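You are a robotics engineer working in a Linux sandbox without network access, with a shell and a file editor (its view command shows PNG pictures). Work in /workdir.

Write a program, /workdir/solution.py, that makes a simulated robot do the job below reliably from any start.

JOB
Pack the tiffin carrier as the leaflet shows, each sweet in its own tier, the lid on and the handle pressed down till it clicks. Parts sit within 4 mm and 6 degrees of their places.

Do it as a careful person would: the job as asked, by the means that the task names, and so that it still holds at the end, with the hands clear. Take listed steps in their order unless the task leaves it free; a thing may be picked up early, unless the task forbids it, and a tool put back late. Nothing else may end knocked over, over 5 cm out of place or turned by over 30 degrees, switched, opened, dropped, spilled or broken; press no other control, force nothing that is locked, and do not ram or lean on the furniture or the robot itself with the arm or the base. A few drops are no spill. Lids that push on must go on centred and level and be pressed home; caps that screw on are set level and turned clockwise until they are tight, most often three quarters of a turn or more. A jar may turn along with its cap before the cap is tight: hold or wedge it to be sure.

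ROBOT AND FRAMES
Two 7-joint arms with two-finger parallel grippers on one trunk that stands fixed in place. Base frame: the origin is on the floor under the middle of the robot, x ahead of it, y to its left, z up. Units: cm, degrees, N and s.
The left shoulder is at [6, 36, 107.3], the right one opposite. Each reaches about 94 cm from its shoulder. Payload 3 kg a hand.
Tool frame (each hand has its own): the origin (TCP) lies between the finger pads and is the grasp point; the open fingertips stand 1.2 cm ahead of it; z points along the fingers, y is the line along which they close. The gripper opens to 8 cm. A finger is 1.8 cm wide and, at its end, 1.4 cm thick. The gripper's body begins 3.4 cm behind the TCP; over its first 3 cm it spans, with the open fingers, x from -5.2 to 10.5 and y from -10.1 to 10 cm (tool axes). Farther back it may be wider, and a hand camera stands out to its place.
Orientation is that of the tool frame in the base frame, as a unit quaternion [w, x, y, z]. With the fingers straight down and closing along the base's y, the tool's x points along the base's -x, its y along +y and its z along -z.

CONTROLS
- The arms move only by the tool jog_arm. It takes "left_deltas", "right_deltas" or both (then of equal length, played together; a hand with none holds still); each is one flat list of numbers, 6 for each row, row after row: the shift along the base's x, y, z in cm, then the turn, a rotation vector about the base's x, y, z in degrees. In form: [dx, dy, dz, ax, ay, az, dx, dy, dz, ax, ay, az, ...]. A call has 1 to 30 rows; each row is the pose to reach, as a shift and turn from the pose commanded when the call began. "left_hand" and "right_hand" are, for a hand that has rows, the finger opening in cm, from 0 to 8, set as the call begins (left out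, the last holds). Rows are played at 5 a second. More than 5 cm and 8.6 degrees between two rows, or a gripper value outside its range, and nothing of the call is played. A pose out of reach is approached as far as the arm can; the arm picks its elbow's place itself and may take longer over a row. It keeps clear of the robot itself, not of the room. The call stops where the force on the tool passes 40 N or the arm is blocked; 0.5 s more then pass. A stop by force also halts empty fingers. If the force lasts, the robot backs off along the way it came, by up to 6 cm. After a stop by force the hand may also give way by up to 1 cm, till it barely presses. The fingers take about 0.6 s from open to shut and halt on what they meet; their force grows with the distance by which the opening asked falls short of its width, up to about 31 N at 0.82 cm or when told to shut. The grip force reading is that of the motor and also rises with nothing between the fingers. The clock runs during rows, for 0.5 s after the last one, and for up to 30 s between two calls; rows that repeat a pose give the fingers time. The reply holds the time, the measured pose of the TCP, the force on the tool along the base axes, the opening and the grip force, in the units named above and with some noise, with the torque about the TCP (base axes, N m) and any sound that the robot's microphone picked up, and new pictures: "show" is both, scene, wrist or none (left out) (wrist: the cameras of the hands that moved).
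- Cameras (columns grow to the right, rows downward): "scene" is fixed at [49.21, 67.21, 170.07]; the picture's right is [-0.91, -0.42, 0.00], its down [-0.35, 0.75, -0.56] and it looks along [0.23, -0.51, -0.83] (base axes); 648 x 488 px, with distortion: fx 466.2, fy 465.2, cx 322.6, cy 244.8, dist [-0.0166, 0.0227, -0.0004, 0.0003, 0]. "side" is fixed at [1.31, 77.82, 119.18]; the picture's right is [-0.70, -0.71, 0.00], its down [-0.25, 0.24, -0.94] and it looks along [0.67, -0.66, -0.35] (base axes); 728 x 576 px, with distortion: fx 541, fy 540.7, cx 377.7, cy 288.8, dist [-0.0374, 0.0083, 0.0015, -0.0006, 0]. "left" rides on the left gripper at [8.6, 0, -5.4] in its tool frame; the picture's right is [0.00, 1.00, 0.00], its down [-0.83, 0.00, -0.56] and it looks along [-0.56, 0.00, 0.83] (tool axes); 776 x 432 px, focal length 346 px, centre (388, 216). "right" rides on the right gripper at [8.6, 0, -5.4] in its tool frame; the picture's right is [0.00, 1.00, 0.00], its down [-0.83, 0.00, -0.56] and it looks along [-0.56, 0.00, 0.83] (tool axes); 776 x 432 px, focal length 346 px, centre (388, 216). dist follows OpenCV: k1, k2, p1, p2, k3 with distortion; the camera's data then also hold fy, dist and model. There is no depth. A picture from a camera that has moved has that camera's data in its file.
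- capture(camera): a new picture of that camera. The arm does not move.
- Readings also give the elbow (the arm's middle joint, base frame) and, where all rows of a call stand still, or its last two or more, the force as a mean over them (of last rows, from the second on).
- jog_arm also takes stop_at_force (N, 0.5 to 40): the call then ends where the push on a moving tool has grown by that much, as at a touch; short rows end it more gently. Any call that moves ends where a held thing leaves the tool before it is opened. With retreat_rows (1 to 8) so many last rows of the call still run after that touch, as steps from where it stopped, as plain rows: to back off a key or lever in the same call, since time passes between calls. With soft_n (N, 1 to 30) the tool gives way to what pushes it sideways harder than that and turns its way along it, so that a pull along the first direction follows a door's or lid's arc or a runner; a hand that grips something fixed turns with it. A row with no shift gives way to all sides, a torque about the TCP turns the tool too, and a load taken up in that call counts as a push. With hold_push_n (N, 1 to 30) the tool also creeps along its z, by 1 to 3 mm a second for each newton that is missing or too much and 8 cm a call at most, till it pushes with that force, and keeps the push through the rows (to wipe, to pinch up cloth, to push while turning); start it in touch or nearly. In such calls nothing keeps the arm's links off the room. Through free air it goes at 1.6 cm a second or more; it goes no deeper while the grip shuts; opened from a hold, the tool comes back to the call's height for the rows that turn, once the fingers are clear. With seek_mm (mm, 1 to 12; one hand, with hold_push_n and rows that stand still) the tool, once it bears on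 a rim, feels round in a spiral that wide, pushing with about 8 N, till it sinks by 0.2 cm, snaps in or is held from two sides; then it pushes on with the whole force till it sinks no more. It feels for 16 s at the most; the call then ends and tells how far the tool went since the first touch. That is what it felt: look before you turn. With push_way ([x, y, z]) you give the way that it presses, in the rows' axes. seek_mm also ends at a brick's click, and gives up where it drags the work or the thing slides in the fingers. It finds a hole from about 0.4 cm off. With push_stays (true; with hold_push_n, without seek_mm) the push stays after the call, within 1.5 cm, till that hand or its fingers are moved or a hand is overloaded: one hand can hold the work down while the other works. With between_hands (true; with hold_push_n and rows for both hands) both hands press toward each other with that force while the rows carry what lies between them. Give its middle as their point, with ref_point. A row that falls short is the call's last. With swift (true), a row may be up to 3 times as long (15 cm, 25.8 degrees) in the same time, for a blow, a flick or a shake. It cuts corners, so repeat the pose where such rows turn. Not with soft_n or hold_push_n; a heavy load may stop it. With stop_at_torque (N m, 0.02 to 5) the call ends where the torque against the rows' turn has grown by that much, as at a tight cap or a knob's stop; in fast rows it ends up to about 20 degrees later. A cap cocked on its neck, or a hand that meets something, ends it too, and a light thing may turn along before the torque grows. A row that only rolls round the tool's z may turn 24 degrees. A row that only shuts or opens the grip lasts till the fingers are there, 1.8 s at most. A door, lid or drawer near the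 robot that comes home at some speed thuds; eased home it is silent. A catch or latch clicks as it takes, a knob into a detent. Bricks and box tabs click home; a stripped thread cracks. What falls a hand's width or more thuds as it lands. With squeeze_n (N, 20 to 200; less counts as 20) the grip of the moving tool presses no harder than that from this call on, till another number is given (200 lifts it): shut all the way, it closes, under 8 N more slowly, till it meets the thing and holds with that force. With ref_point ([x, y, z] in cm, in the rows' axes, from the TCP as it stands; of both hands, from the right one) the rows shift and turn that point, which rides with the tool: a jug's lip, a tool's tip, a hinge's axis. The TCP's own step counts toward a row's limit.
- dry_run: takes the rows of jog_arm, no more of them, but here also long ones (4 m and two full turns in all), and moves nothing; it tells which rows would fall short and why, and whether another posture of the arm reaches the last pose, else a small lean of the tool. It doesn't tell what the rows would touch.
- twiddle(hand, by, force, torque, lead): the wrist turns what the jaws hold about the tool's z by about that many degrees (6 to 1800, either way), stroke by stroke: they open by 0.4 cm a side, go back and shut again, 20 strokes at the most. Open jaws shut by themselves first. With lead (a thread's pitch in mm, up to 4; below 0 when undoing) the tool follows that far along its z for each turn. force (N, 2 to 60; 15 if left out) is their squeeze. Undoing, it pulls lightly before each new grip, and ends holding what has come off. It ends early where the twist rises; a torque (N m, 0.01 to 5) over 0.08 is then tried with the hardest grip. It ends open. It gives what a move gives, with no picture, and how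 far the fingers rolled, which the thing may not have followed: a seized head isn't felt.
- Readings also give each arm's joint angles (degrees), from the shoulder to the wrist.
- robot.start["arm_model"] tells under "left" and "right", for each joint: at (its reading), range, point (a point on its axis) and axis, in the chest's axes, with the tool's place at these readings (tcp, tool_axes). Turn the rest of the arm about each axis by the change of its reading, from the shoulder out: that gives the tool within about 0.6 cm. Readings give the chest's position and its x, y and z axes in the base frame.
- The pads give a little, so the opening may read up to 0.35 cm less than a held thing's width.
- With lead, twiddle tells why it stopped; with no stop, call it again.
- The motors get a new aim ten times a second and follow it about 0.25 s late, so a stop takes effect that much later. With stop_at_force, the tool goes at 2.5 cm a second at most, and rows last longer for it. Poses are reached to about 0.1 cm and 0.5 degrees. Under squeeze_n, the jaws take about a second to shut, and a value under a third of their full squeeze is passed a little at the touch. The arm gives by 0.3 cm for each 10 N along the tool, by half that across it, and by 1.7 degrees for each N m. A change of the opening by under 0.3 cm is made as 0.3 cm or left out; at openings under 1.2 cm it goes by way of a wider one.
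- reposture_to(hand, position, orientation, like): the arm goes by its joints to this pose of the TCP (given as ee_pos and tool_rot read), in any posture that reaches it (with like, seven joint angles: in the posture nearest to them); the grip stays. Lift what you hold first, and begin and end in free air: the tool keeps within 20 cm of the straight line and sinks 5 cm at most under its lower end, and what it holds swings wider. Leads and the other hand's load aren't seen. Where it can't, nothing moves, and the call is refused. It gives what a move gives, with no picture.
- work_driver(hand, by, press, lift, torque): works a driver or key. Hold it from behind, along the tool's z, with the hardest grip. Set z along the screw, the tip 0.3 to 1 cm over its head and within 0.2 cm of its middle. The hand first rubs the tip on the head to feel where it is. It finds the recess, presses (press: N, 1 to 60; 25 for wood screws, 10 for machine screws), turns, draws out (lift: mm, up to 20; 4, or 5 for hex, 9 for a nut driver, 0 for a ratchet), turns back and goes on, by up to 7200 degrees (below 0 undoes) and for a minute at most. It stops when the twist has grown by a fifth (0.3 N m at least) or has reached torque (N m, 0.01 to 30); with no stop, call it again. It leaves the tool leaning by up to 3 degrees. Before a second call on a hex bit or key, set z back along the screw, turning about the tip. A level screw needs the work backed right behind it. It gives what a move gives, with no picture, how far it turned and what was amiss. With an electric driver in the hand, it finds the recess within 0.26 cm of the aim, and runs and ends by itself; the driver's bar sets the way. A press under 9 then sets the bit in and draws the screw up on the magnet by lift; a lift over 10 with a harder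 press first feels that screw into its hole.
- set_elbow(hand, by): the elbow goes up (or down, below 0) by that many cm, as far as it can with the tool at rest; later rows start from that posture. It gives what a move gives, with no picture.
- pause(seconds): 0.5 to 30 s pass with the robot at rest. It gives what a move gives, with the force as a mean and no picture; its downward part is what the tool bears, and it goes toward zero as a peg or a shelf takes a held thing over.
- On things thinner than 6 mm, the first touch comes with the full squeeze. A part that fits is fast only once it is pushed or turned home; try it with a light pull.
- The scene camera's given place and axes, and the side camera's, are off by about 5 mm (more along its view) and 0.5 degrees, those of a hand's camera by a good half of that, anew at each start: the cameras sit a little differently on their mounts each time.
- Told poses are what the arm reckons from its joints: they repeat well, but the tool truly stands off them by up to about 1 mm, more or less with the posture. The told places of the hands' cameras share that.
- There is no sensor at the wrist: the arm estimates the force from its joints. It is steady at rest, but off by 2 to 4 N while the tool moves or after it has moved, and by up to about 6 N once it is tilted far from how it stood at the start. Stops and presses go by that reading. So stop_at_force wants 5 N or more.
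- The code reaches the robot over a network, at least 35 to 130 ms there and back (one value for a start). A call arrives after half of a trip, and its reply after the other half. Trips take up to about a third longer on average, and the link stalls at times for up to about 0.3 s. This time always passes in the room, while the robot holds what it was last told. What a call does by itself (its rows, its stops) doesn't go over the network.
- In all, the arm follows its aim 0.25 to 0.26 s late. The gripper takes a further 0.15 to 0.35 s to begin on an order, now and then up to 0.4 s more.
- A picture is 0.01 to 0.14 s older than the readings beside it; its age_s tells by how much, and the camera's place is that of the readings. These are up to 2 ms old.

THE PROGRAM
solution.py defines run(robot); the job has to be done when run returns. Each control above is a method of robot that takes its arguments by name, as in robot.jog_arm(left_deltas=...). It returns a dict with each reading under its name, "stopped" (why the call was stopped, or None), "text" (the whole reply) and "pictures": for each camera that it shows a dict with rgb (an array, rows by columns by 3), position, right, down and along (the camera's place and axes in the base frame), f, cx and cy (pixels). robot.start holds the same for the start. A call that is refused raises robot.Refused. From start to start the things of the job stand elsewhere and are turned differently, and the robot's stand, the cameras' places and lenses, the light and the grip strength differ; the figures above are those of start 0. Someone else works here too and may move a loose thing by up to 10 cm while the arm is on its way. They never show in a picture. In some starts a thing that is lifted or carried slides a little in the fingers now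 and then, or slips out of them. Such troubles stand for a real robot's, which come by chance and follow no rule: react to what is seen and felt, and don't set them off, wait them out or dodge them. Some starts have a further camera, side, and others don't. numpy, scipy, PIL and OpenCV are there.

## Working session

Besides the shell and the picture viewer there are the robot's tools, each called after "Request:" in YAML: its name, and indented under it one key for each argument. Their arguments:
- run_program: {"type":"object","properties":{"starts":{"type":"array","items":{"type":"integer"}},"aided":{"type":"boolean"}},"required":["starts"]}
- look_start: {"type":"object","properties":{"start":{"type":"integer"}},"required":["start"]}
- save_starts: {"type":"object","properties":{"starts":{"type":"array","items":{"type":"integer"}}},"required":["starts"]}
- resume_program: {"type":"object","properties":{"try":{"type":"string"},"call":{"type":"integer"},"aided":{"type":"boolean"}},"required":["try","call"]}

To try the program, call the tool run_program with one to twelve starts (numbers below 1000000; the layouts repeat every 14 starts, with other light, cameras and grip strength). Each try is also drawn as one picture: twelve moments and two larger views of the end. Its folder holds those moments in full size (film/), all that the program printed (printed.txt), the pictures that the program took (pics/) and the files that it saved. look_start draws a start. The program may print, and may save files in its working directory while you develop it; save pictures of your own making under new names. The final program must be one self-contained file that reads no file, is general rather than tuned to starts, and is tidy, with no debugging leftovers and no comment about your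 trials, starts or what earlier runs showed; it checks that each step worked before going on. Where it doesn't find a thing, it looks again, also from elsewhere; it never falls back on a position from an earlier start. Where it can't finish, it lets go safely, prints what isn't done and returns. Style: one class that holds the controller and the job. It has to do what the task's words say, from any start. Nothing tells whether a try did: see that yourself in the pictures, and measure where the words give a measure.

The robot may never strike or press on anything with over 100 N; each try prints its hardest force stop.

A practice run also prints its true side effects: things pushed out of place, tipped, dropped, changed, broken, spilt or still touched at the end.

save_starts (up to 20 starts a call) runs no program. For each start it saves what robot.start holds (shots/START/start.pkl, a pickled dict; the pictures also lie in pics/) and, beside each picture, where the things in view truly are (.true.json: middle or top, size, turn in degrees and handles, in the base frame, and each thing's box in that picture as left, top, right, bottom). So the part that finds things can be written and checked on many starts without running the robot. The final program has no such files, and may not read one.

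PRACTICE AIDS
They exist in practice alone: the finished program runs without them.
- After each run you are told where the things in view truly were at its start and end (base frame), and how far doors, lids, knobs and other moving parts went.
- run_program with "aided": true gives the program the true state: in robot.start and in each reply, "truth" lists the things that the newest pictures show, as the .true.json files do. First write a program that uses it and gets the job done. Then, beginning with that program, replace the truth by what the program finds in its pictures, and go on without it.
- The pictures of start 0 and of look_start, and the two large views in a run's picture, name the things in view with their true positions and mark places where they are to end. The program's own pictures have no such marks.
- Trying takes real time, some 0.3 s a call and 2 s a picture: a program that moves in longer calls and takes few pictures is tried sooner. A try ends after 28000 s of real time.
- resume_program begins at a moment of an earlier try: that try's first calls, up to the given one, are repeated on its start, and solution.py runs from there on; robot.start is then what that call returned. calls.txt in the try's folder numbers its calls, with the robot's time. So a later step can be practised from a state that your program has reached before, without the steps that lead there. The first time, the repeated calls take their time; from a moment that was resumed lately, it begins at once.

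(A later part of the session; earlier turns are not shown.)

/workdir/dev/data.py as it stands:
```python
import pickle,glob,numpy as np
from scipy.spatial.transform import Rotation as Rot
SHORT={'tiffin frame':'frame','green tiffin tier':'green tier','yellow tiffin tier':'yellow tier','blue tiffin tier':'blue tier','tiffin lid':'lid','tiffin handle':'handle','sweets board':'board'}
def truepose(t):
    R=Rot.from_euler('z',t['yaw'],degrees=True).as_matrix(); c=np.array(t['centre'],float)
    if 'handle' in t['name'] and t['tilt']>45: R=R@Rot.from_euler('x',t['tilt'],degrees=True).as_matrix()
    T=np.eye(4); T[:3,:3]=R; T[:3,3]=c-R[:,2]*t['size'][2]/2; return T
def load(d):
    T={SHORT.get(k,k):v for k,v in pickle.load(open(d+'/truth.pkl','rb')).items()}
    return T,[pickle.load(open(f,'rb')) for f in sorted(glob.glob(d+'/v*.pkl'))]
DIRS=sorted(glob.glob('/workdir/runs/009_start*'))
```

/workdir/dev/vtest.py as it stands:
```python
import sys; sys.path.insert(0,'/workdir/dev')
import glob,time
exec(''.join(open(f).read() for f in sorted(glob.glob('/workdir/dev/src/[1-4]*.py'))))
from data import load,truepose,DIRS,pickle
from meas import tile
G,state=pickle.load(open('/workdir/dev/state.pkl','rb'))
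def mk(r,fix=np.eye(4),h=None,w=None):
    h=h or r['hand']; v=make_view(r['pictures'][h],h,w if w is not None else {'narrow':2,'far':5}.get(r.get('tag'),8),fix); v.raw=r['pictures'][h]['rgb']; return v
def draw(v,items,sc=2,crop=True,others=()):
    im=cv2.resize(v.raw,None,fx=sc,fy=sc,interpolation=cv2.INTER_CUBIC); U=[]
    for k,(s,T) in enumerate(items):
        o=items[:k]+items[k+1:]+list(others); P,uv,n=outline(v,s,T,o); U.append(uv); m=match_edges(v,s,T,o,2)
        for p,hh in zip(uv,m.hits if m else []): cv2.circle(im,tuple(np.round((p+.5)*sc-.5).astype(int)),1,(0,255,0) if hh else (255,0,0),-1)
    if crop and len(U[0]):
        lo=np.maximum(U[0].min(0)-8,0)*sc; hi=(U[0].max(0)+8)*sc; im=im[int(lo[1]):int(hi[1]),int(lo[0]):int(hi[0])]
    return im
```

```bash
cd /workdir/dev && cat src/3_vision.py; cat src/9_debug.txt; cat chk.py
```

```text
# ------------------------------------------------------------------------------ seeing

TABLE = 72.0
MOUNT = pose((8.6, 0, -5.4), (0, -34.2, 0)) @ turned(90)  # the camera in the tool frame
GRID = np.stack(np.meshgrid(np.arange(50, 104.0), np.arange(-65, 86.0), [TABLE], indexing="ij"), -1)[:, :, 0]
CORNERS = np.array([(x, y, z) for x in (-1, 1) for y in (-1, 1) for z in (-1, 1)])
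SURE = 0.55
DEBUG = None
# Mean and spread of log brightness (against the table), log red/green and log green/blue.
COLOURS = {
    "wood": ((0.35, 0.39, 0.7), (0.4, 0.1, 0.4)), "board": ((0.96, 0.27, 0.56), (0.22, 0.07, 0.2)),
    "cream": ((1.0, 0.04, 0.14), (0.55, 0.1, 0.16)), "steel": ((0.45, 0.0, 0.11), (0.6, 0.1, 0.18)),
    "green": ((0.2, -0.24, 0.46), (0.8, 0.12, 0.18)), "yellow": ((0.6, 0.2, 1.45), (0.7, 0.1, 0.4)),
    "blue": ((0.1, -0.25, -0.1), (0.8, 0.1, 0.15)), "navy": ((0.0, -0.23, -0.48), (0.8, 0.18, 0.3)),
    "gold": ((1.15, 0.21, 1.35), (0.4, 0.12, 0.45)), "pink": ((1.0, 0.42, -0.07), (0.7, 0.14, 0.13)),
    "leaf": ((0.1, -0.2, 1.0), (0.8, 0.17, 0.5)), "black": ((-0.65, 0.09, 0.3), (0.35, 0.14, 0.3)),
}


def finger_shape(width):
    return Record(cans=[], boxes=twin_boxes((0, width / 2 + 0.65, 0.15), (1.0, 0.8, 1.15))
                  + twin_boxes((0, width / 2 + 1.6, -2.4), (1.15, 1.15, 1.5)))


def make_view(picture, hand, width, correction):
    """A hand camera's picture, with the camera's corrected pose and the fingers that hide some of it."""
    told = np.eye(4)
    told[:3, :3] = Rotation.from_matrix(np.c_[picture["right"], picture["down"], picture["along"]]).as_matrix()
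    told[:3, 3] = picture["position"]
    rgb = cv2.GaussianBlur(picture["rgb"].astype(np.float32), (0, 0), 0.7)
    logs = np.log(rgb + 12)
    red, blue = logs[..., 0] - logs[..., 1], logs[..., 1] - logs[..., 2]
    wood = (abs(red - 0.41) < 0.1) & (abs(blue - 0.7) < 0.45)
    level = np.median(logs[..., 1][wood] if wood.sum() > 3000 else logs[..., 1])
    view = Record(hand=hand, camera=told @ correction, fingers=(finger_shape(width), told @ inv(MOUNT)),
                  f=picture["f"], centre=np.array([picture["cx"], picture["cy"]]) - 0.5,
                  size=np.array(rgb.shape[1::-1]), rgb=rgb / (np.exp(level) + 20),
                  tones=np.dstack([logs.max(2) - level, red, blue]), maps={})
    for centre, half in view.fingers[0].boxes:
        corners = project(view, carry(view.fingers[1], centre + half * CORNERS))
        cv2.fillConvexPoly(view.tones, cv2.convexHull(np.int32(corners)), (9, 9, 9))
    return view


def colour_map(view, colour):
    if colour not in view.maps:
        mean, spread = np.float32(COLOURS[colour])
        view.maps[colour] = np.exp(-(((view.tones - mean) / spread) ** 2).sum(2) ** 2 / 20)
    return view.maps[colour]


def edge_map(view, tint, blur=None):
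    """The picture's structure tensor; with a blur, one in which all clear edges count alike."""
    if (tint, blur) not in view.maps:
        if blur is None:
            image = view.rgb if tint is None else colour_map(view, tint)
            dx, dy = (np.atleast_3d(cv2.Sobel(image, cv2.CV_32F, a, 1 - a, scale=1 / 8)) for a in (1, 0))
            tensor = np.dstack([(dx * dx).sum(2), (dx * dy).sum(2), (dy * dy).sum(2)])
        else:
            tensor = edge_map(view, tint)
            tensor = cv2.GaussianBlur(tensor / (tensor[..., :1] + tensor[..., 2:] + 0.004), (0, 0), blur)
        view.maps[tint, blur] = tensor
    return view.maps[tint, blur]


def sample(image, pixels):
    return cv2.remap(image, pixels.astype(np.float32), None, cv2.INTER_LINEAR)


def project(view, points):
    local = (points - view.camera[:3, 3]) @ view.camera[:3, :3]
    return view.centre + view.f * local[..., :2] / np.maximum(local[..., 2:], 0.5)


def hidden(part, where, points, eye):
    """Which points the part hides from the eye."""
    start = carry(inv(where), points)
    ray = carry(inv(where), eye) - start + 1e-9
    out = np.zeros(len(start), bool)
    for centre, half in part.boxes:
        a, b = (centre - half - start) / ray, (centre + half - start) / ray
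        enter, leave = np.minimum(a, b).max(1), np.maximum(a, b).min(1)
        out |= (enter < leave) & (leave > 0) & (enter < 1)
    for radius, bottom, top, floor in part.cans:
        a, b = (ray[:, :2] ** 2).sum(1), (start * ray)[:, :2].sum(1)
        square = b * b - a * ((start[:, :2] ** 2).sum(1) - radius ** 2)
        for t in (-b + np.sqrt(abs(square)) * [[1], [-1]]) / a:
            z = start[:, 2] + t * ray[:, 2]
            out |= (square > 0) & (t > 0) & (t < 1) & (z > bottom) & (z < top)
        t = (floor - start[:, 2]) / ray[:, 2]
        out |= (t > 0) & (t < 1) & (norm((start + t[:, None] * ray)[:, :2], axis=1) < radius)
    return out


def in_sight(view, points, others=()):
    eye, pixels = view.camera[:3, 3], project(view, points)
    clear = ((pixels > 3) & (pixels < view.size - 4)).all(1) & ((points - eye) @ view.camera[:3, 2] > 2)
    for part, where in (view.fingers, *others):
        if clear.any():
            clear[clear] = ~hidden(part, where, points[clear], eye)
    return clear


def outline(view, part, where, others):
    """The part's visible edge points, with their pixels and the edges' normals in the picture."""
    eye = view.camera[:3, 3]
    axis, along, radius = carry(where, part.edges[:, :3]), part.edges[:, 3:6] @ where[:3, :3].T, part.edges[:, 6:]
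    toward = eye - axis
    toward -= along * (toward * along).sum(1, keepdims=True)
    sine = np.minimum(radius / (norm(toward, axis=1, keepdims=True) + 1e-6), 1)
    points = axis + radius * (np.cross(along, unit(toward)) * np.sqrt(1 - sine ** 2) + unit(toward) * sine)
    rays = unit(eye - points)
    seen = in_sight(view, points + 0.08 * rays, [(part, where), *others]) & (abs((rays * along).sum(1)) < 0.97)
    points, along = points[seen], along[seen]
    pixels = project(view, points)
    return points, pixels, unit(project(view, points + 0.05 * along) - pixels)[:, ::-1] * [1, -1]


def pixel_rates(view, points, axes):
    """How the points' pixels move with shifts along and turns about the given axes."""
    arms = points - axes[:3, 3]
    steps = [0.01 * axis for axis in axes[:3, :3].T] + [np.radians(0.01) * np.cross(axis, arms) for axis in axes[:3, :3].T]
    return np.stack([project(view, points + step) - project(view, points) for step in steps], -1) / 0.01


def edge_strength(tensor, pixels, normals):
    """The squared contrast across and along each edge, at a row of pixels for each."""
    t, a, b = sample(tensor, pixels), normals[:, :1], normals[:, 1:]
    across = t[..., 0] * a * a + 2 * t[..., 1] * a * b + t[..., 2] * b * b
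    return across, t[..., 0] + t[..., 2] - across


def edge_scores(part, where, views, others, axes, changes):
    """How well the part's edges lie on those of the pictures after each small change of pose."""
    total, count = np.zeros(len(changes)), 0
    for view in views:
        points, pixels, normals = outline(view, part, where, others)
        if len(points) > 4:
            moves = (pixel_rates(view, points, axes) @ changes.T).transpose(0, 2, 1)
            spread = (moves * normals[:, None]).sum(2).std() + part.slack * 30
            blur = min((0.6, 1.5, 3, 6), key=lambda b: abs(b - spread / 4))
            across, along = edge_strength(edge_map(view, part.tint, blur), pixels[:, None] + moves, normals)
            total += (across - 0.7 * along).sum(0) * max(1, blur / 1.5)
            count += len(points)
    return total / max(count, 1)


def match_edges(view, part, where, others, reach):
    """For each visible edge point the nearest edge in the picture: its offset and its weight."""
    points, pixels, normals = outline(view, part, where, others)
    if len(points) < 5:
        return None
    slack = part.slack * view.f / norm(points - view.camera[:3, 3], axis=1).mean()
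    reach += slack
    steps = np.arange(-reach - 1, reach + 1.01, 0.5)
    across, along = edge_strength(edge_map(view, part.tint), pixels[:, None] + steps[:, None] * normals[:, None], normals)
    contrast = np.sqrt(np.maximum(across, 0))
    peak = (contrast >= np.roll(contrast, 1, 1)) & (contrast > np.roll(contrast, -1, 1))
    peak &= (across > 2.5 * along) & (contrast > 0.025) & (abs(steps) <= reach)
    best = (peak * np.sqrt(contrast) * np.exp(-0.85 * (steps / reach) ** 2)).argmax(1)
    near = np.clip(best[:, None] + np.arange(-2, 3), 0, len(steps) - 1)
    profile = np.take_along_axis(contrast, near, 1)
    crest = np.maximum(profile - 0.6 * profile[:, 2:3], 1e-9)
    offsets = (crest * steps[near]).sum(1) / crest.sum(1)
    weights = peak.any(1) * 0.3 * profile[:, 2] / (profile[:, 2] + 0.05) / (1 + slack)
    weights /= 1 + (offsets / (0.35 * reach + slack)) ** 2
    return Record(offsets=offsets, weights=weights, hits=peak.any(1) & (abs(offsets) < 1.5 + slack),
                  rates=lambda axes: np.einsum("ni,nij->nj", normals, pixel_rates(view, points, axes)))


def fit(part, guess, views, spread, others=(), axes=None):
    """Fits the part's edges to the views, within about spread (3 shifts, 3 turns) of the guess.

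    Gives the pose, how many edge points were in sight and the share of them that were met.
    """
    axes = pose(guess[:3, 3]) if axes is None else axes
    spread, change, random = np.array(spread, float), np.zeros(6), np.random.default_rng(0)

    def changed():
        moved = axes @ pose(change[:3], change[3:])
        return moved @ inv(axes) @ guess, pose(moved[:3, 3] - axes[:3, 3]) @ axes

    width = spread
    for _ in range(6):
        trials = np.r_[np.zeros((1, 6)), random.normal(size=(500, 6)) * width]
        where, pivot = changed()
        scores = edge_scores(part, where, views, others, pivot, trials)
        best = trials[np.argsort(0.004 * (((change + trials) / spread) ** 2).sum(1) - scores)[:12]]
        change += best[0]
        width = np.clip(np.sqrt(((best - best[0]) ** 2).mean(0)), 0.35 * width, 0.8 * width)
    for reach in (4, 3, 2, 2):
        where, pivot = changed()
        matches = list(filter(None, (match_edges(view, part, where, others, reach) for view in views)))
        normal, pull = np.diag(spread ** -2), -change / spread ** 2
        for match in matches:
            rates = match.rates(pivot)
            normal += rates.T @ (rates * match.weights[:, None])
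            pull += rates.T @ (match.weights * match.offsets)
        change += np.linalg.solve(normal, pull)
    seen = sum(len(match.hits) for match in matches)
    support = sum(match.hits.sum() for match in matches) / max(seen, 1)
    if part.hub is not None:  # the round edges fit at any turn, so lugs and uprights must be met too
        lugs = with_edges(part, part.edges[norm(part.edges[:, :2], axis=1) > 5.65])
        hits = [hit for match in (match_edges(view, lugs, where, others, 2) for view in views) if match for hit in match.hits]
        support = min(support, 0.2 + (sum(hits) + 2) / (len(hits) + 2))
    return Record(pose=changed()[0], covariance=inv(normal), seen=seen, support=support)


def colour_score(view, part, where, shifts=np.zeros((1, 3))):
    """How well the part's colours show in the view, from 0 to 1, for each shift of its pose."""
    score = 1.0
    for colour, points, share in part.probes:
        pixels = project(view, carry(where, points) + shifts[:, None])
        score = score * np.clip(sample(colour_map(view, colour), pixels).mean(1) / share, 0.01, 1)
    return score ** 0.7


def colour_seeds(view, part, spots, others, count=3):
    """The likeliest of the spots for the part to stand on, judged by colour alone."""
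    spots = spots[in_sight(view, spots + carry(part.rest, part.probes[0][1].mean(0)), others)]
    if not len(spots):
        return
    around = project(view, spots[:, None] + circle(norm(part.solid[:, :2], axis=1).max() + 1.5, 0, 16))
    wooden = sample(np.maximum(colour_map(view, "wood"), colour_map(view, "board")), around).mean(1)
    scores = np.max([colour_score(view, part, lie, spots) for lie in part.lies], 0)
    scores *= np.minimum(wooden / 0.35 + (spots[:, 2] > TABLE), 1)
    for _ in range(count):
        best = scores.argmax()
        if scores[best] > 0.3:
            yield scores[best], pose(spots[best]), view
        scores *= norm(spots - spots[best], axis=1) > 5


def views_of(part, where, views, others, count=3):
    """The nearest views that show a fair share of the part."""
    enough = min(0.4 * len(part.solid), 90)
    showing = [view for view in views if in_sight(view, carry(where, part.solid), others).sum() > enough]
    return sorted(showing, key=lambda view: norm(view.camera[:3, 3] - where[:3, 3]))[:count]


def recognise(part, guess, views, spread, others, axes=None):
    """A fit of the part with a measure, from 0 to 1, of how sure it is that the part is there.

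    The fewer of its edges are in sight, the more its colour has to show.
    """
    found = fit(part, guess, views, spread, others, axes)
    colour, points, share = part.probes[0]
    points, shows = carry(found.pose, points), min(found.seen / len(views) / 100, 1) ** 2
    for view in views:
        clear = in_sight(view, points, others)
        values = sample(colour_map(view, colour), project(view, points)[None])[0, clear]
        shows = max(shows, min((values.sum() + 1) / (clear.sum() + 1) / (0.75 * share), 1))
    found.sure = found.support * shows * min(found.seen / 20, 1)
    return found


def search(part, spots, views, others, spread):
    """Seeks the part on the spots: by its colours, then by its edges."""
    seeds = [seed for view in views for seed in colour_seeds(view, part, spots, others)]
    best = Record(sure=0)
    for _, spot, view in sorted(seeds, key=lambda seed: -seed[0])[:10]:
        play, lies = np.array([0.5, 0.5, 0.01, 0.1, 0.1, 2]), part.lies
        if part.hub is not None:
            spot = fit(with_edges(part, part.hub), spot, [view], (1.5, 1.5, *spread[2:5], 0.1), others).pose
            play[:2], lies = 0.1, [turned(yaw) for yaw in range(0, 180, 4)]
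        jitter = np.random.default_rng(0).normal(size=(150, 6)) * play
        guess = max((spot @ lie for lie in lies), key=lambda where: colour_score(view, part, where)[0]
                    * edge_scores(part, where, [view], others, spot, jitter).max())
        found = recognise(part, guess, [view], spread, others)
        found.sure = min(found.sure, found.support * colour_score(view, part, found.pose)[0])
        best = max(best, found, key=lambda candidate: candidate.sure)
    return best


def calibrate(views, standing):
    """The corrections of the two cameras' mounts with which all views agree on the standing parts.

    standing: (part, pose) of parts that rest on the table top.
    """
    sightings = []
    for index, (part, where) in enumerate(standing):
        others = standing[:index] + standing[index + 1:]
        for view in views_of(part, where, views, others, len(views)):
            found = fit(part, where, [view], (0.8, 0.8, 0.5, 1, 1, 3), others)
            if found.support > 0.6:
                covariance = found.covariance + np.diag([0.05] * 3 + [0.1] * 3) ** 2
                sightings.append((index, view, found.pose, np.linalg.cholesky(inv(covariance)).T))

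    def mounts(x):
        return {"left": pose(x[:3], x[3:6]), "right": pose(x[6:9], x[9:12])}

    def misfit(x):
        errors, corrections = [x[:12] / 0.3], mounts(x)
        for index, view, seen, weight in sightings:
            part, where = standing[index]
            dx, dy, yaw = x[12 + 3 * index:15 + 3 * index]
            placed = pose((where[0, 3] + dx, where[1, 3] + dy, TABLE + part.rest[2, 3]), (0, 0, heading(where[:, 0]) + yaw))
            placed[:3, :3] = placed[:3, :3] @ part.rest[:3, :3]
            placed = view.camera @ inv(corrections[view.hand]) @ inv(view.camera) @ placed
            errors.append(weight @ np.r_[placed[:3, 3] - seen[:3, 3], turn_of(placed @ inv(seen))])
        return np.concatenate(errors)

    return mounts(least_squares(misfit, np.zeros(12 + 3 * len(standing)), loss="soft_l1", f_scale=1.5, max_nfev=25).x)


# ---- dev only
import pickle, time, traceback
np.set_printoptions(precision=2, suppress=True, linewidth=200)
SHORT={'tiffin frame':'frame','green tiffin tier':'green tier','yellow tiffin tier':'yellow tier','blue tiffin tier':'blue tier','tiffin lid':'lid','tiffin handle':'handle','sweets board':'board'}
LOG=open('log.txt','w')
def log(*a): print(*a,file=LOG,flush=True)
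class Spy:
    def __init__(s,r): s.r=r; s.start=r.start; s.Refused=r.Refused; s.truth={}; s.n=0; s.last={}; s.prev=''; s.calls=0; s.t=0
    def jog_arm(s,**k):
        r=s.r.jog_arm(**k); s.calls+=1; s.t=r['time_s']; h='left' if 'left_deltas' in k else 'right'
        if r['stopped'] or r.get('heard') or 'short' in r['text'] or 'stop_at_force' in k or (h+'_hand' in k and abs(np.array(k[h+'_deltas'])).max()<1e-3):
            log('   c%d t%.0f'%(s.calls,s.t),h[0],r[h+'_ee_pos'],'F',r[h+'_contact_force'],'w',k.get(h+'_hand'),r[h+'_width'],r[h+'_gripper_force'],(r['stopped'] or '')[:45],r.get('heard') or '')
        return r
    def capture(s,**k):
        r=s.r.capture(**k); s.calls+=1; s.truth={SHORT.get(t['name'],t['name']):t for t in r.get('truth',[])}
        for n,t in s.truth.items():
            o=s.last.get(n); s.last[n]=t
            if o and n!=getattr(DEBUG,'cur','') and norm(np.subtract(o['centre'],t['centre']))>0.5 and not (n==s.prev): log('  TRUE-MOVE c%d'%s.calls,n,o['centre'],t['centre'],o['yaw'],t['yaw'],t['tilt'])
        return r
    def __getattr__(s,n):
        def f(**k):
            s.calls+=1; return getattr(s.r,n)(**k)
        return f
def overlay(view,items,others=()):
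    im=cv2.resize(view.raw,None,fx=1.5,fy=1.5)
    for k,(p,T) in enumerate(items):
        o=items[:k]+items[k+1:]+list(others); uv=outline(view,p,T,o)[1]; m=match_edges(view,p,T,o,2)
        for q,hh in zip(uv,m.hits if m else []): cv2.circle(im,tuple(np.round((q+.5)*1.5-.5).astype(int)),1,(0,255,0) if hh else (255,0,0),-1)
    return im[...,::-1]
SIZE={'frame':17.5,'lid':3.6,'handle':7.5,**{n:5.2 for n in TIERS},**{n:3.3 for n in SWEETS}}
_mv=make_view
def make_view(picture,hand,width,corr):
    v=_mv(picture,hand,width,corr); v.raw=picture['rgb']; v.args=(picture,hand,width,corr); return v
class Dbg(TiffinPacker):
    def err(s,name,T,view=None):
        t=(view.truth if view else s.robot.truth).get(name)
        if not t: return ''
        e=carry(T,(0,0,SIZE[name]/2))-t['centre']
        return 'err%s yaw%.1f tilt%.1f/%s'%(e,(heading(T[:,0])-t['yaw']+90)%180-90 if name not in SWEETS+['lid'] else 0,tilt_of(T),t['tilt'])
    def look(s,hand):
        v=super().look(hand); v.truth=s.robot.truth; v.id=s.robot.calls
        pickle.dump(dict(args=v.args,truth=v.truth,places=s.places,loads=s.loads,packed=s.packed,bare=s.bare,tools={h:s.tool(h) for h in SIDES}),open('v%03d.pkl'%v.id,'wb')); return v
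    def observe(s,views,seek=()):
        old=dict(s.places); seen=super().observe(views,seek); v=views[-1]
        moved=['%s %.1f'%(n,apart(old[n],s.places[n])[0]) for n in old if apart(old[n],s.places[n])[0]>1]
        miss=[n for n,(p,w) in s.world().items() if n not in seen and views_of(p,w,views,s.others(n))]
        cur=getattr(s,'cur','frame'); cur=cur if cur in s.places else 'frame'
        if len(views)==1 or moved or miss: log('  obs c%d'%v.id,cur,s.err(cur,s.places[cur],v) if cur in seen else 'UNSEEN','MOVED %s'%moved if moved else '','MISS %s'%miss if miss else '')
        return seen
    def pick(s,name,plan):
        s.robot.prev=getattr(s,'cur',''); s.cur=name; log('PICK c%d'%s.robot.calls,name,plan.hand,'cost %.1f'%plan.cost,'lean',plan.grip.lean,'yaw',plan.grip.yaw,'slant %.0f'%apart(plan.grip.pose,plan.grip.held)[1],'from',s.places[name][:3,3],'to',plan.goal[:3,3]); return super().pick(name,plan)
    def convey(s,hand,target):
        c=s.robot.calls; t=s.robot.t; super().convey(hand,target); log('  conveyed c%d-%d %.0fs'%(c,s.robot.calls,s.robot.t-t))
    def append(s,e):
        if e[0]=='load':
            _,hand,load,view,found,fits=e; d=inv(s.tool(hand))@found.pose@inv(load.pose)
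            log('  load c%d'%view.id,load.name,'sup %.2f/%.2f n%d'%(fits[0].support,fits[-1].support,found.seen),'d',d[:3,3],turn_of(d).round(1),s.err(load.name,found.pose,view))
        if e[0]=='lower': log('  lowered',s.tool(e[1])[:3,3]-e[2][:3,3])
        if e[0]=='seat':
            _,name,view,where,seat,turn=e; t=view.truth
            log('  SEAT c%d'%view.id,name,(where-seat)[:3,3],'%.1f'%turn,s.err(name,where,view),'true',(np.array(t[name]['centre'])-t['frame']['centre']+[0,0,8.75-SIZE[name]/2]) if name in t and 'frame' in t else '')
        if e[0]=='note': log(*e[1:])
def run(robot):
    global DEBUG
    DEBUG=job=Dbg(Spy(robot))
    try: job.run()
    except Exception: log(traceback.format_exc()); print(traceback.format_exc()[-300:])
    print('t',job.robot.t,'calls',job.robot.calls,'packed',job.packed)
import sys,glob,re,pickle,numpy as np
for d in sorted(glob.glob('/workdir/runs/%s_*'%sys.argv[1]),key=lambda d:int(d.split('start')[1])):
    L=open(d+'/log.txt').read().split('\n'); print('==',d[14:],open(d+'/printed.txt').read().strip().split('\n')[-1],'picks',sum(l.startswith('PICK') for l in L),'centrings',sum('SEAT' in l for l in L)-9)
    for l in L:
        if l.startswith('TROUBLE') or 'TRUE-MOVE' in l and len(sys.argv)>2 or 'snap' in l or 'Error' in l or 'thud' in l: print('   ',l[:150])
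        m=re.search(r'w 4.5 (\S+) (\S+)',l)
        if m and float(m[2])>7: print('    hard',l[:12],m[1],m[2])
```

```bash
cd /workdir/dev; cat t5.py; cat x_grip.txt; ls; ls ../runs 2>/dev/null | tail -30; ls ..
```

```text
from vtest import *
import json
from data import SHORT
def layout(i):
    T={}
    for f in glob.glob(f'/workdir/shots/{i}/pics/*.true.json'):
        j=json.load(open(f))
        for t in (j if isinstance(j,list) else j.get('things',j)): T[SHORT.get(t['name'],t['name'])]=t
    B=truepose(T['board']); q=abs(carry(inv(B),GRID))
    bare=~((q[...,0]<11.5)&(q[...,1]<4.7))&(GRID[...,0]>54.5)&(GRID[...,0]<97)&(GRID[...,1]>-50)&(GRID[...,1]<75)
    return {n:(SHAPES[n],truepose(T[n])) for n in ORDER},bare
ROUTES=[]
def chk(W,n,p,bare,k):
    T=grasp_pose(n,W[n][1]); w={m:x for m,x in W.items() if m!=n}; hand=p.hand
    body=carry(inv(p.grip.held),W[n][0].solid); a=raised(2.5)@T@p.grip.held
    legs=[(hand,body,a,raised(20-SEATS[n] if p.goal[2,3]>72.2 and n!='handle' else 0 if tilt_of(p.goal)>10 and tilt_of(p.goal)<90 else 2.5)@p.goal@p.grip.held)]
    if 10<tilt_of(p.goal)<90:
        seat=min(seats_of(W,n),key=lambda s:strain('left',s@HANDLE_GRIP))
        legs.append(('left',carry(inv(HANDLE_GRIP),W[n][0].solid),p.goal@HANDLE_GRIP,raised(4.2)@seat@HANDLE_GRIP))
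    o=''
    for hand,body,a,b in legs:
        t=time.time(); R=low_route(w,bare,hand,body,a,b); t=time.time()-t
        sp=np.array([posture(hand,x)[:2] for x in R]); hs=np.array([carry(x,body)[:,2].min()-72 for x in R])
        ROUTES.append((n,w,np.array([carry(x,body.mean(0)) for x in R]),hs))
        o+='[%d/%d%s%s]'%((hs>5).sum(),len(R),' SP%.1f'%sp[:,0].min() if sp[:,0].min()<0 else '',' ROLL%d'%abs(sp[:,1]).max() if abs(sp[:,1]).max()>160 else '')
    return o
def sim(W,bare):
    out=[]; t=time.time()
    p=plan_site(W,1,bare)
    if p: out.append(chk(W,'frame',p,bare,0)); W['frame']=(W['frame'][0],p.goal); out.append('F%s(%d,%d,%d)l%d'%(p.hand[0],*p.goal[:2,3],heading(p.goal[:,0])%180,p.grip.lean))
    else: out.append('Fstay')
    t1=time.time()-t
    for k,n in enumerate(ORDER):
        if not k: continue
        W['frame']=(carrier_shape(k),W['frame'][1]); s=n[:3]+' '
        for tries in range(3):
            p=plan_packing(W,n)
            if p: s+='%s%.0f%s'%(p.hand[0],p.cost,'l%d'%p.grip.lean if p.grip.lean else '')+chk(W,n,p,bare,k)+(str(p.goal[:3,3]) if n=='handle' else ''); break
            p=plan_staging(W,n,bare)
            if not p: s+='FAIL'; break
            s+=chk(W,n,p,bare,k); W[n]=(W[n][0],p.goal); s+='S%s(%d,%d)>'%(p.hand[0],*p.goal[:2,3])
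        else: s+='LOOP'
        out.append(s); del W[n]
    return ' '.join(out)+' %.0f/%.0fs'%(t1,time.time()-t)
if __name__=='__main__':
  for i in range(int(sys.argv[1]),14,2): print(i,sim(*layout(i)),flush=True)
  pickle.dump(ROUTES,open('/tmp/routes%s.pkl'%sys.argv[1],'wb'))


SQ=dict(squeeze_n=20)
PROCS={'G':((5.1,4.5),SQ,1),'H':((4.5,),SQ,1),'I':((4.5,),{},1),'J':((5.2,4.8,4.63),{},1),'K':None,'L':((5.2,4.85,4.5),SQ,1),'M':((5.3,4.95,4.6),{},1),'N':((5.0,4.5),dict(stop_at_force=20),3),'O':((5.2,4.85,4.5),{},5)}
def run(robot):
    global DEBUG
    DEBUG=job=Dbg(Spy(robot))
    views=job.survey(thorough=True); job.mounts=calibrate(views,[t for n,t in job.world().items() if n not in SWEETS]); job.survey()
    y=job.places['frame'][1,3]
    keys='GHI' if y>17.5 else 'JLK' if y>13 else 'MNO'
    for name,key in zip(SWEETS,keys):
        W=job.world(); plan=plan_move(W,name,[(0,on_table(W[name][1])@turned(y)) for y in range(0,360,15)],[g for g in GRIPS[name] if not g.lean])
        h=plan.hand; job.park('left' if h=='right' else 'right')
        g=lambda: grasp_pose(name,job.places[name])@plan.grip.pose@raised(0.4)
        job.travel(h,g()@raised(-6),6.6); job.observe([job.look(h)]); T=g(); job.reach_for(h,name,T)
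        out=[]
        f=lambda r:'%.2f/%.1f%s'%(r[h+'_width'],r[h+'_gripper_force'],'*' if r.get('stopped') else '')
        for k in range(16 if PROCS[key] else 3):
            job.move(h,T@pose((0,0.15*(-1)**k,0),(0,0,5*k)),within=0.2); row=[]
            if PROCS[key]:
                steps,opt,n=PROCS[key]
                for i,w in enumerate(steps):
                    r=robot.jog_arm(**{h+'_deltas':[0]*6*n,h+'_hand':w},**opt); row.append(f(r))
            else:
                r=robot.twiddle(hand=h,by=-6 if k<2 else -60,force=3,lead=-1); row.append(f(r)); print(r['text'][:300].replace('\n',' '))
            row=row[-2:]+['>']+[f(robot.pause(seconds=1.0))]
            job.readings=robot.jog_arm(**{h+'_deltas':[0]*6,h+'_hand':6.6},squeeze_n=200); out.append(' '.join(row))
        print(key,name,h,PROCS[key]); print(' | '.join(out))
        job.move(h,job.tool(h)@raised(-6))
base.py
bundle.py
chk.py
data.py
fitpink.py
meas.py
mk.sh
mont.py
show.py
slides.py
src
state.pkl
t1.py
t2.py
t3.py
t4.py
t5.py
t6.py
t7.py
vis.py
vtest.py
x_grip.txt
013_start2
013_start3
013_start4
013_start5
013_start6
013_start7
013_start8
014_start3
015_start3
016_start1
016_start2
016_start3
016_start4
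016_start5
016_start6
017_start10
017_start11
017_start12
017_start13
017_start2
017_start3
017_start4
017_start7
017_start8
017_start9
018_start4
018_start7
019_start13
019_start4
019_start7
dev
pics
runs
shots
solution.py
start0
```

```bash
cd /workdir/runs && grep -h -E "load c[0-9]+ (palm|cotton|coconut)" 016*/log.txt 017*/log.txt | awk '{print $3,$6,$7}' | sed 's/\/[0-9.]*//' | sort -k1,1 -k2,2n | awk '{a[$1]=a[$1]" "$2} END{for(k in a) print k,a[k]}'; grep -n -B6 -A8 "TROUBLE" 017_start7/log.txt | head -90
```

```text
palm  0.21 0.26 0.33 0.33 0.34 0.35 0.39 0.40 0.41 0.46 0.46 0.48 0.49 0.49 0.50 0.52 0.52 0.52 0.54 0.55 0.56 0.56 0.56 0.57 0.57 0.57 0.57 0.58 0.59 0.60 0.61 0.61 0.61 0.62 0.62 0.62 0.62 0.64 0.64 0.65 0.65 0.65 0.67 0.67 0.67 0.68 0.69 0.69 0.69 0.69 0.70 0.70 0.70 0.70 0.72 0.72 0.74 0.75 0.77 0.77 0.79
coconut  0.04 0.26 0.27 0.30 0.33 0.33 0.33 0.36 0.42 0.46 0.54 0.59 0.61 0.61 0.62 0.62 0.62 0.62 0.62 0.63 0.63 0.63 0.63 0.64 0.65 0.65 0.65 0.67 0.67 0.67 0.68 0.69 0.69 0.70 0.70 0.71 0.71 0.71 0.72 0.72 0.74 0.75 0.75 0.75 0.75 0.76 0.76 0.77 0.78 0.78 0.78 0.83
cotton  0.25 0.38 0.58 0.61 0.65 0.71 0.71 0.71 0.73 0.74 0.75 0.75 0.76 0.77 0.78 0.80 0.80 0.80 0.81 0.81 0.81 0.81 0.81 0.81 0.83 0.83 0.84 0.84 0.84 0.84 0.84 0.84 0.84 0.84 0.84 0.84 0.84 0.84 0.84 0.86 0.87 0.87 0.87 0.87 0.87 0.88 0.90 0.90 0.93 0.93 0.94 0.94 1.00
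12-  obs c42 green tier err[-0.02 -0.01  0.05] yaw-0.1 tilt0.4/0  
13-  obs c44 green tier err[-0.05 -0.01 -0.04] yaw-0.2 tilt0.4/0  
14-   c46 t85 l [83.45, 42.13, 75.99] F [-0.3, 0.2, 0.0] w None 3.02 0.1  
15-   c47 t86 l [83.45, 42.13, 76.03] F [-0.3, -0.2, 1.1] w 0.0 0.42 33.8  
16-  load c49 green tier sup 0.85/0.93 n61 d [ 0.07 -0.03 -0.01] [-0.7 -0.  -0.5] err[-0.02  0.01 -0.01] yaw0.2 tilt1.5/1
17-   c50 t89 l [80.8, 49.98, 79.87] F [-0.1, 0.0, -1.2] w None 0.0 25.6 stopped in row 6 (left hand): the held thing  
18:TROUBLE c50 the green tier slipped out of the fingers
19-PICK c55 green tier left cost 0.6 lean 0 yaw 0 slant 0 from [84.25 42.63 71.84] to [71.88 71.04 72.32]
20-  obs c59 green tier err[-0.08 -0.06 -0.03] yaw-0.3 tilt0.2/0  
21-  obs c61 green tier err[-0.07 -0.05  0.01] yaw-0.5 tilt0.2/0  
22-   c65 t111 l [81.55, 47.3, 75.99] F [-1.2, 0.4, 1.4] w None 2.94 0.1  
23-   c66 t112 l [81.56, 47.3, 76.0] F [-0.7, 0.3, 1.8] w 0.0 0.42 34.1  
24-  load c68 green tier sup 0.89/0.90 n61 d [-0.04 -0.01 -0.06] [-0.5  0.1  0.4] err[-0.03 -0.01  0.04] yaw0.3 tilt0.7/1
25-  conveyed c68-69 5s
26-  load c71 green tier sup 0.74/0.72 n61 d [0.01 0.02 0.01] [-0.2 -0.2  0.1] err[ 0.   -0.02  0.08] yaw0.1 tilt0.1/0
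--
34-   c83 t135 l [66.63, 70.97, 100.01] F [-0.9, -0.1, -0.1] w 8.0 8.0 0.0  
35-  obs c84 green tier err[-0.11 -0.01  0.08] yaw0.1 tilt0.4/0  
36-  SEAT c84 green tier [-0.14 -0.42  0.06] 0.4 err[-0.11 -0.01  0.08] yaw0.1 tilt0.4/0 true [0.   0.   0.35]
37-PICK c88 palm cake left cost 0.9 lean 0 yaw 292.5 slant 0 from [63.14  5.13 71.96] to [71.76 70.89 72.92]
38-  obs c92 palm cake err[-0.02  0.02  0.05] yaw0.0 tilt0.5/0  
39-  obs c94 palm cake err[-1.94  0.39  0.18] yaw0.0 tilt0.2/0 MOVED ['palm cake 5.7'] MISS ['coconut custard']
40:TROUBLE c94 the palm cake isn't where it was
41-  obs c99 palm cake err[-0.12  0.01  0.08] yaw0.0 tilt0.6/0 MOVED ['palm cake 1.8'] 
42-PICK c99 palm cake left cost 1.0 lean 0 yaw 217.5 slant 0 from [70.36  3.2  72.03] to [71.96 71.09 72.92]
43-  obs c103 palm cake err[-0.07  0.01  0.09] yaw0.0 tilt0.3/0  
44-  obs c105 palm cake err[-0.05  0.04  0.07] yaw0.0 tilt0.2/0  
45-   c108 t169 l [70.46, 3.25, 74.91] F [-1.3, -0.1, 0.5] w None 6.59 0.0  
46-   c109 t171 l [70.46, 3.25, 74.92] F [-1.5, 0.1, 0.4] w 5.2 5.21 0.1  
47-   c110 t172 l [70.46, 3.25, 74.92] F [-1.4, 0.1, 0.2] w 4.85 4.83 0.6 stopped in row 1 (left hand): the held thing  
48-   c111 t173 l [70.46, 3.24, 74.94] F [-1.2, -0.1, 0.1] w 4.5 3.95 14.6 stopped in row 1 (left hand): the held thing  
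--
92-   c192 t286 l [71.89, 70.94, 83.33] F [0.3, 0.0, 0.7] w None 4.47 0.1  
93-  lowered [ 0.01 -0.02  0.07]
94-   c193 t287 l [71.89, 70.95, 83.3] F [0.3, 0.3, 0.6] w 5.4 5.38 0.0  
95-   c195 t290 l [71.89, 70.96, 100.01] F [-0.7, -0.8, -0.6] w 8.0 7.98 0.0  
96-  obs c196 cotton cake err[-0.1   0.06  0.25] yaw0.0 tilt0.7/0 MOVED ['cotton cake 2.5'] 
97-  SEAT c196 cotton cake [ 0.77 -2.58  0.  ] 0.0 err[-0.02 -0.09  0.07] yaw0.0 tilt0.0/0 true [ 0.7 -2.6  5.7]
98:TROUBLE c196 the cotton cake can't be reached in its tier
99-   c203 t304 l [71.85, 70.88, 99.99] F [-1.2, -0.6, -0.2] w 8.0 7.98 0.1  
100-  obs c204 cotton cake err[ 0.02 -0.1  -0.02] yaw0.0 tilt0.5/0  
101-  SEAT c204 cotton cake [ 0.76 -2.59  0.  ] 0.0 err[-0.01 -0.08  0.07] yaw0.0 tilt0.0/0 true [ 0.7 -2.6  5.7]
102:TROUBLE c204 the cotton cake can't be reached in its tier
103-   c211 t315 l [71.96, 71.27, 100.02] F [-1.1, -0.5, -1.2] w 8.0 7.98 0.0  
104-  obs c212 cotton cake err[ 0.02 -0.12 -0.  ] yaw0.0 tilt0.5/0  
105-  SEAT c212 cotton cake [ 0.76 -2.59  0.  ] 0.0 err[-0.03 -0.1   0.07] yaw0.0 tilt0.0/0 true [ 0.7 -2.6  5.7]
106:TROUBLE c212 the cotton cake can't be reached in its tier
107-   c219 t327 l [71.74, 70.92, 99.97] F [-1.3, 0.2, 0.6] w 8.0 7.98 0.0  
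108-  obs c220 cotton cake err[-0.02 -0.12  0.08] yaw0.0 tilt0.3/0  
109-  SEAT c220 cotton cake [ 0.76 -2.6   0.  ] 0.0 err[-0.01 -0.12  0.07] yaw0.0 tilt0.0/0 true [ 0.7 -2.6  5.7]
110:TROUBLE c220 the cotton cake can't be reached in its tier
111-   c227 t340 l [71.83, 70.94, 100.02] F [-1.0, -0.3, -1.0] w 8.0 7.98 0.0  
112-  obs c228 cotton cake err[-0.01 -0.12 -0.04] yaw0.0 tilt0.4/0  
113-  SEAT c228 cotton cake [ 0.76 -2.59  0.  ] 0.0 err[-0.05 -0.1   0.07] yaw0.0 tilt0.0/0 true [ 0.7 -2.6  5.7]
114:TROUBLE c228 the cotton cake can't be reached in its tier
115-   c235 t354 l [71.82, 70.91, 100.01] F [-0.6, -1.0, -0.5] w 8.0 7.98 0.0  
116-  obs c236 cotton cake err[-0.   -0.07 -0.04] yaw0.0 tilt0.4/0  
117-  SEAT c236 cotton cake [ 0.76 -2.58  0.  ] 0.0 err[-0.03 -0.05  0.07] yaw0.0 tilt0.0/0 true [ 0.7 -2.6  5.7]
118:TROUBLE c236 the cotton cake can't be reached in its tier
119-   c243 t367 l [71.78, 70.78, 99.93] F [-1.3, -0.1, -1.3] w 8.0 7.98 0.0  
120-  obs c244 cotton cake err[ 0.04 -0.09  0.06] yaw0.0 tilt0.3/0  
121-  SEAT c244 cotton cake [ 0.76 -2.6   0.  ] 0.0 err[ 0.03 -0.08  0.07] yaw0.0 tilt0.0/0 true [ 0.7 -2.6  5.7]
122:TROUBLE c244 the cotton cake can't be reached in its tier
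123-   c251 t379 l [71.82, 70.81, 100.01] F [-1.2, 0.3, 0.6] w 8.0 7.98 0.0  
124-  obs c252 cotton cake err[-0.02 -0.11  0.07] yaw0.0 tilt0.4/0  
125-  SEAT c252 cotton cake [ 0.76 -2.6   0.  ] 0.0 err[-0.02 -0.1   0.07] yaw0.0 tilt0.0/0 true [ 0.7 -2.6  5.7]
126:TROUBLE c252 the cotton cake can't be reached in its tier
127-   c259 t391 l [71.8, 70.81, 100.05] F [-0.8, 0.0, -1.0] w 8.0 7.98 0.0  
128-  obs c260 cotton cake err[-0.01 -0.11 -0.03] yaw0.0 tilt0.5/0  
129-  SEAT c260 cotton cake [ 0.75 -2.59  0.  ] 0.0 err[-0.04 -0.08  0.07] yaw0.0 tilt0.0/0 true [ 0.7 -2.6  5.7]
130:TROUBLE c260 the cotton cake can't be reached in its tier
131-   c267 t404 l [71.85, 71.07, 99.99] F [-0.6, -0.2, -0.8] w 8.0 7.98 0.0  
132-  obs c268 cotton cake err[ 0.02 -0.1  -0.02] yaw0.0 tilt0.4/0  
133-  SEAT c268 cotton cake [ 0.76 -2.6   0.  ] 0.0 err[-0.01 -0.08  0.07] yaw0.0 tilt0.0/0 true [ 0.7 -2.6  5.7]
134:TROUBLE c268 the cotton cake can't be reached in its tier
```

```bash
cd /workdir/dev && cat vtest.py | head -50; cat show.py
```

```text
import sys; sys.path.insert(0,'/workdir/dev')
import glob,time
exec(''.join(open(f).read() for f in sorted(glob.glob('/workdir/dev/src/[1-4]*.py'))))
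from data import load,truepose,DIRS,pickle
from meas import tile
G,state=pickle.load(open('/workdir/dev/state.pkl','rb'))
def mk(r,fix=np.eye(4),h=None,w=None):
    h=h or r['hand']; v=make_view(r['pictures'][h],h,w if w is not None else {'narrow':2,'far':5}.get(r.get('tag'),8),fix); v.raw=r['pictures'][h]['rgb']; return v
def draw(v,items,sc=2,crop=True,others=()):
    im=cv2.resize(v.raw,None,fx=sc,fy=sc,interpolation=cv2.INTER_CUBIC); U=[]
    for k,(s,T) in enumerate(items):
        o=items[:k]+items[k+1:]+list(others); P,uv,n=outline(v,s,T,o); U.append(uv); m=match_edges(v,s,T,o,2)
        for p,hh in zip(uv,m.hits if m else []): cv2.circle(im,tuple(np.round((p+.5)*sc-.5).astype(int)),1,(0,255,0) if hh else (255,0,0),-1)
    if crop and len(U[0]):
        lo=np.maximum(U[0].min(0)-8,0)*sc; hi=(U[0].max(0)+8)*sc; im=im[int(lo[1]):int(hi[1]),int(lo[0]):int(hi[0])]
    return im
from vtest import *
def loadv(f):
    r=pickle.load(open(f,'rb')); v=make_view(*r['args']); v.raw=r['args'][0]['rgb']
    sh=lambda n:carrier_shape(r['packed']) if n=='frame' else SHAPES[n]
    items={n:(sh(n),w) for n,w in r['places'].items()}
    for h,l in r['loads'].items(): items[l.name]=(sh(l.name),r['tools'][h]@l.pose)
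    return r,v,items
if __name__=='__main__':
    ims=[]
    for a in sys.argv[2:]:
        f=glob.glob('/workdir/runs/%s*/v%03d.pkl'%(sys.argv[1],int(a)))[0]; r,v,items=loadv(f)
        ims.append(cv2.putText(draw(v,list(items.values()),1 if len(sys.argv)>4 else 2,False).copy(),a,(4,16),0,.6,(255,255,0),2))
    tile(ims,'/tmp/m.png',1560)
```

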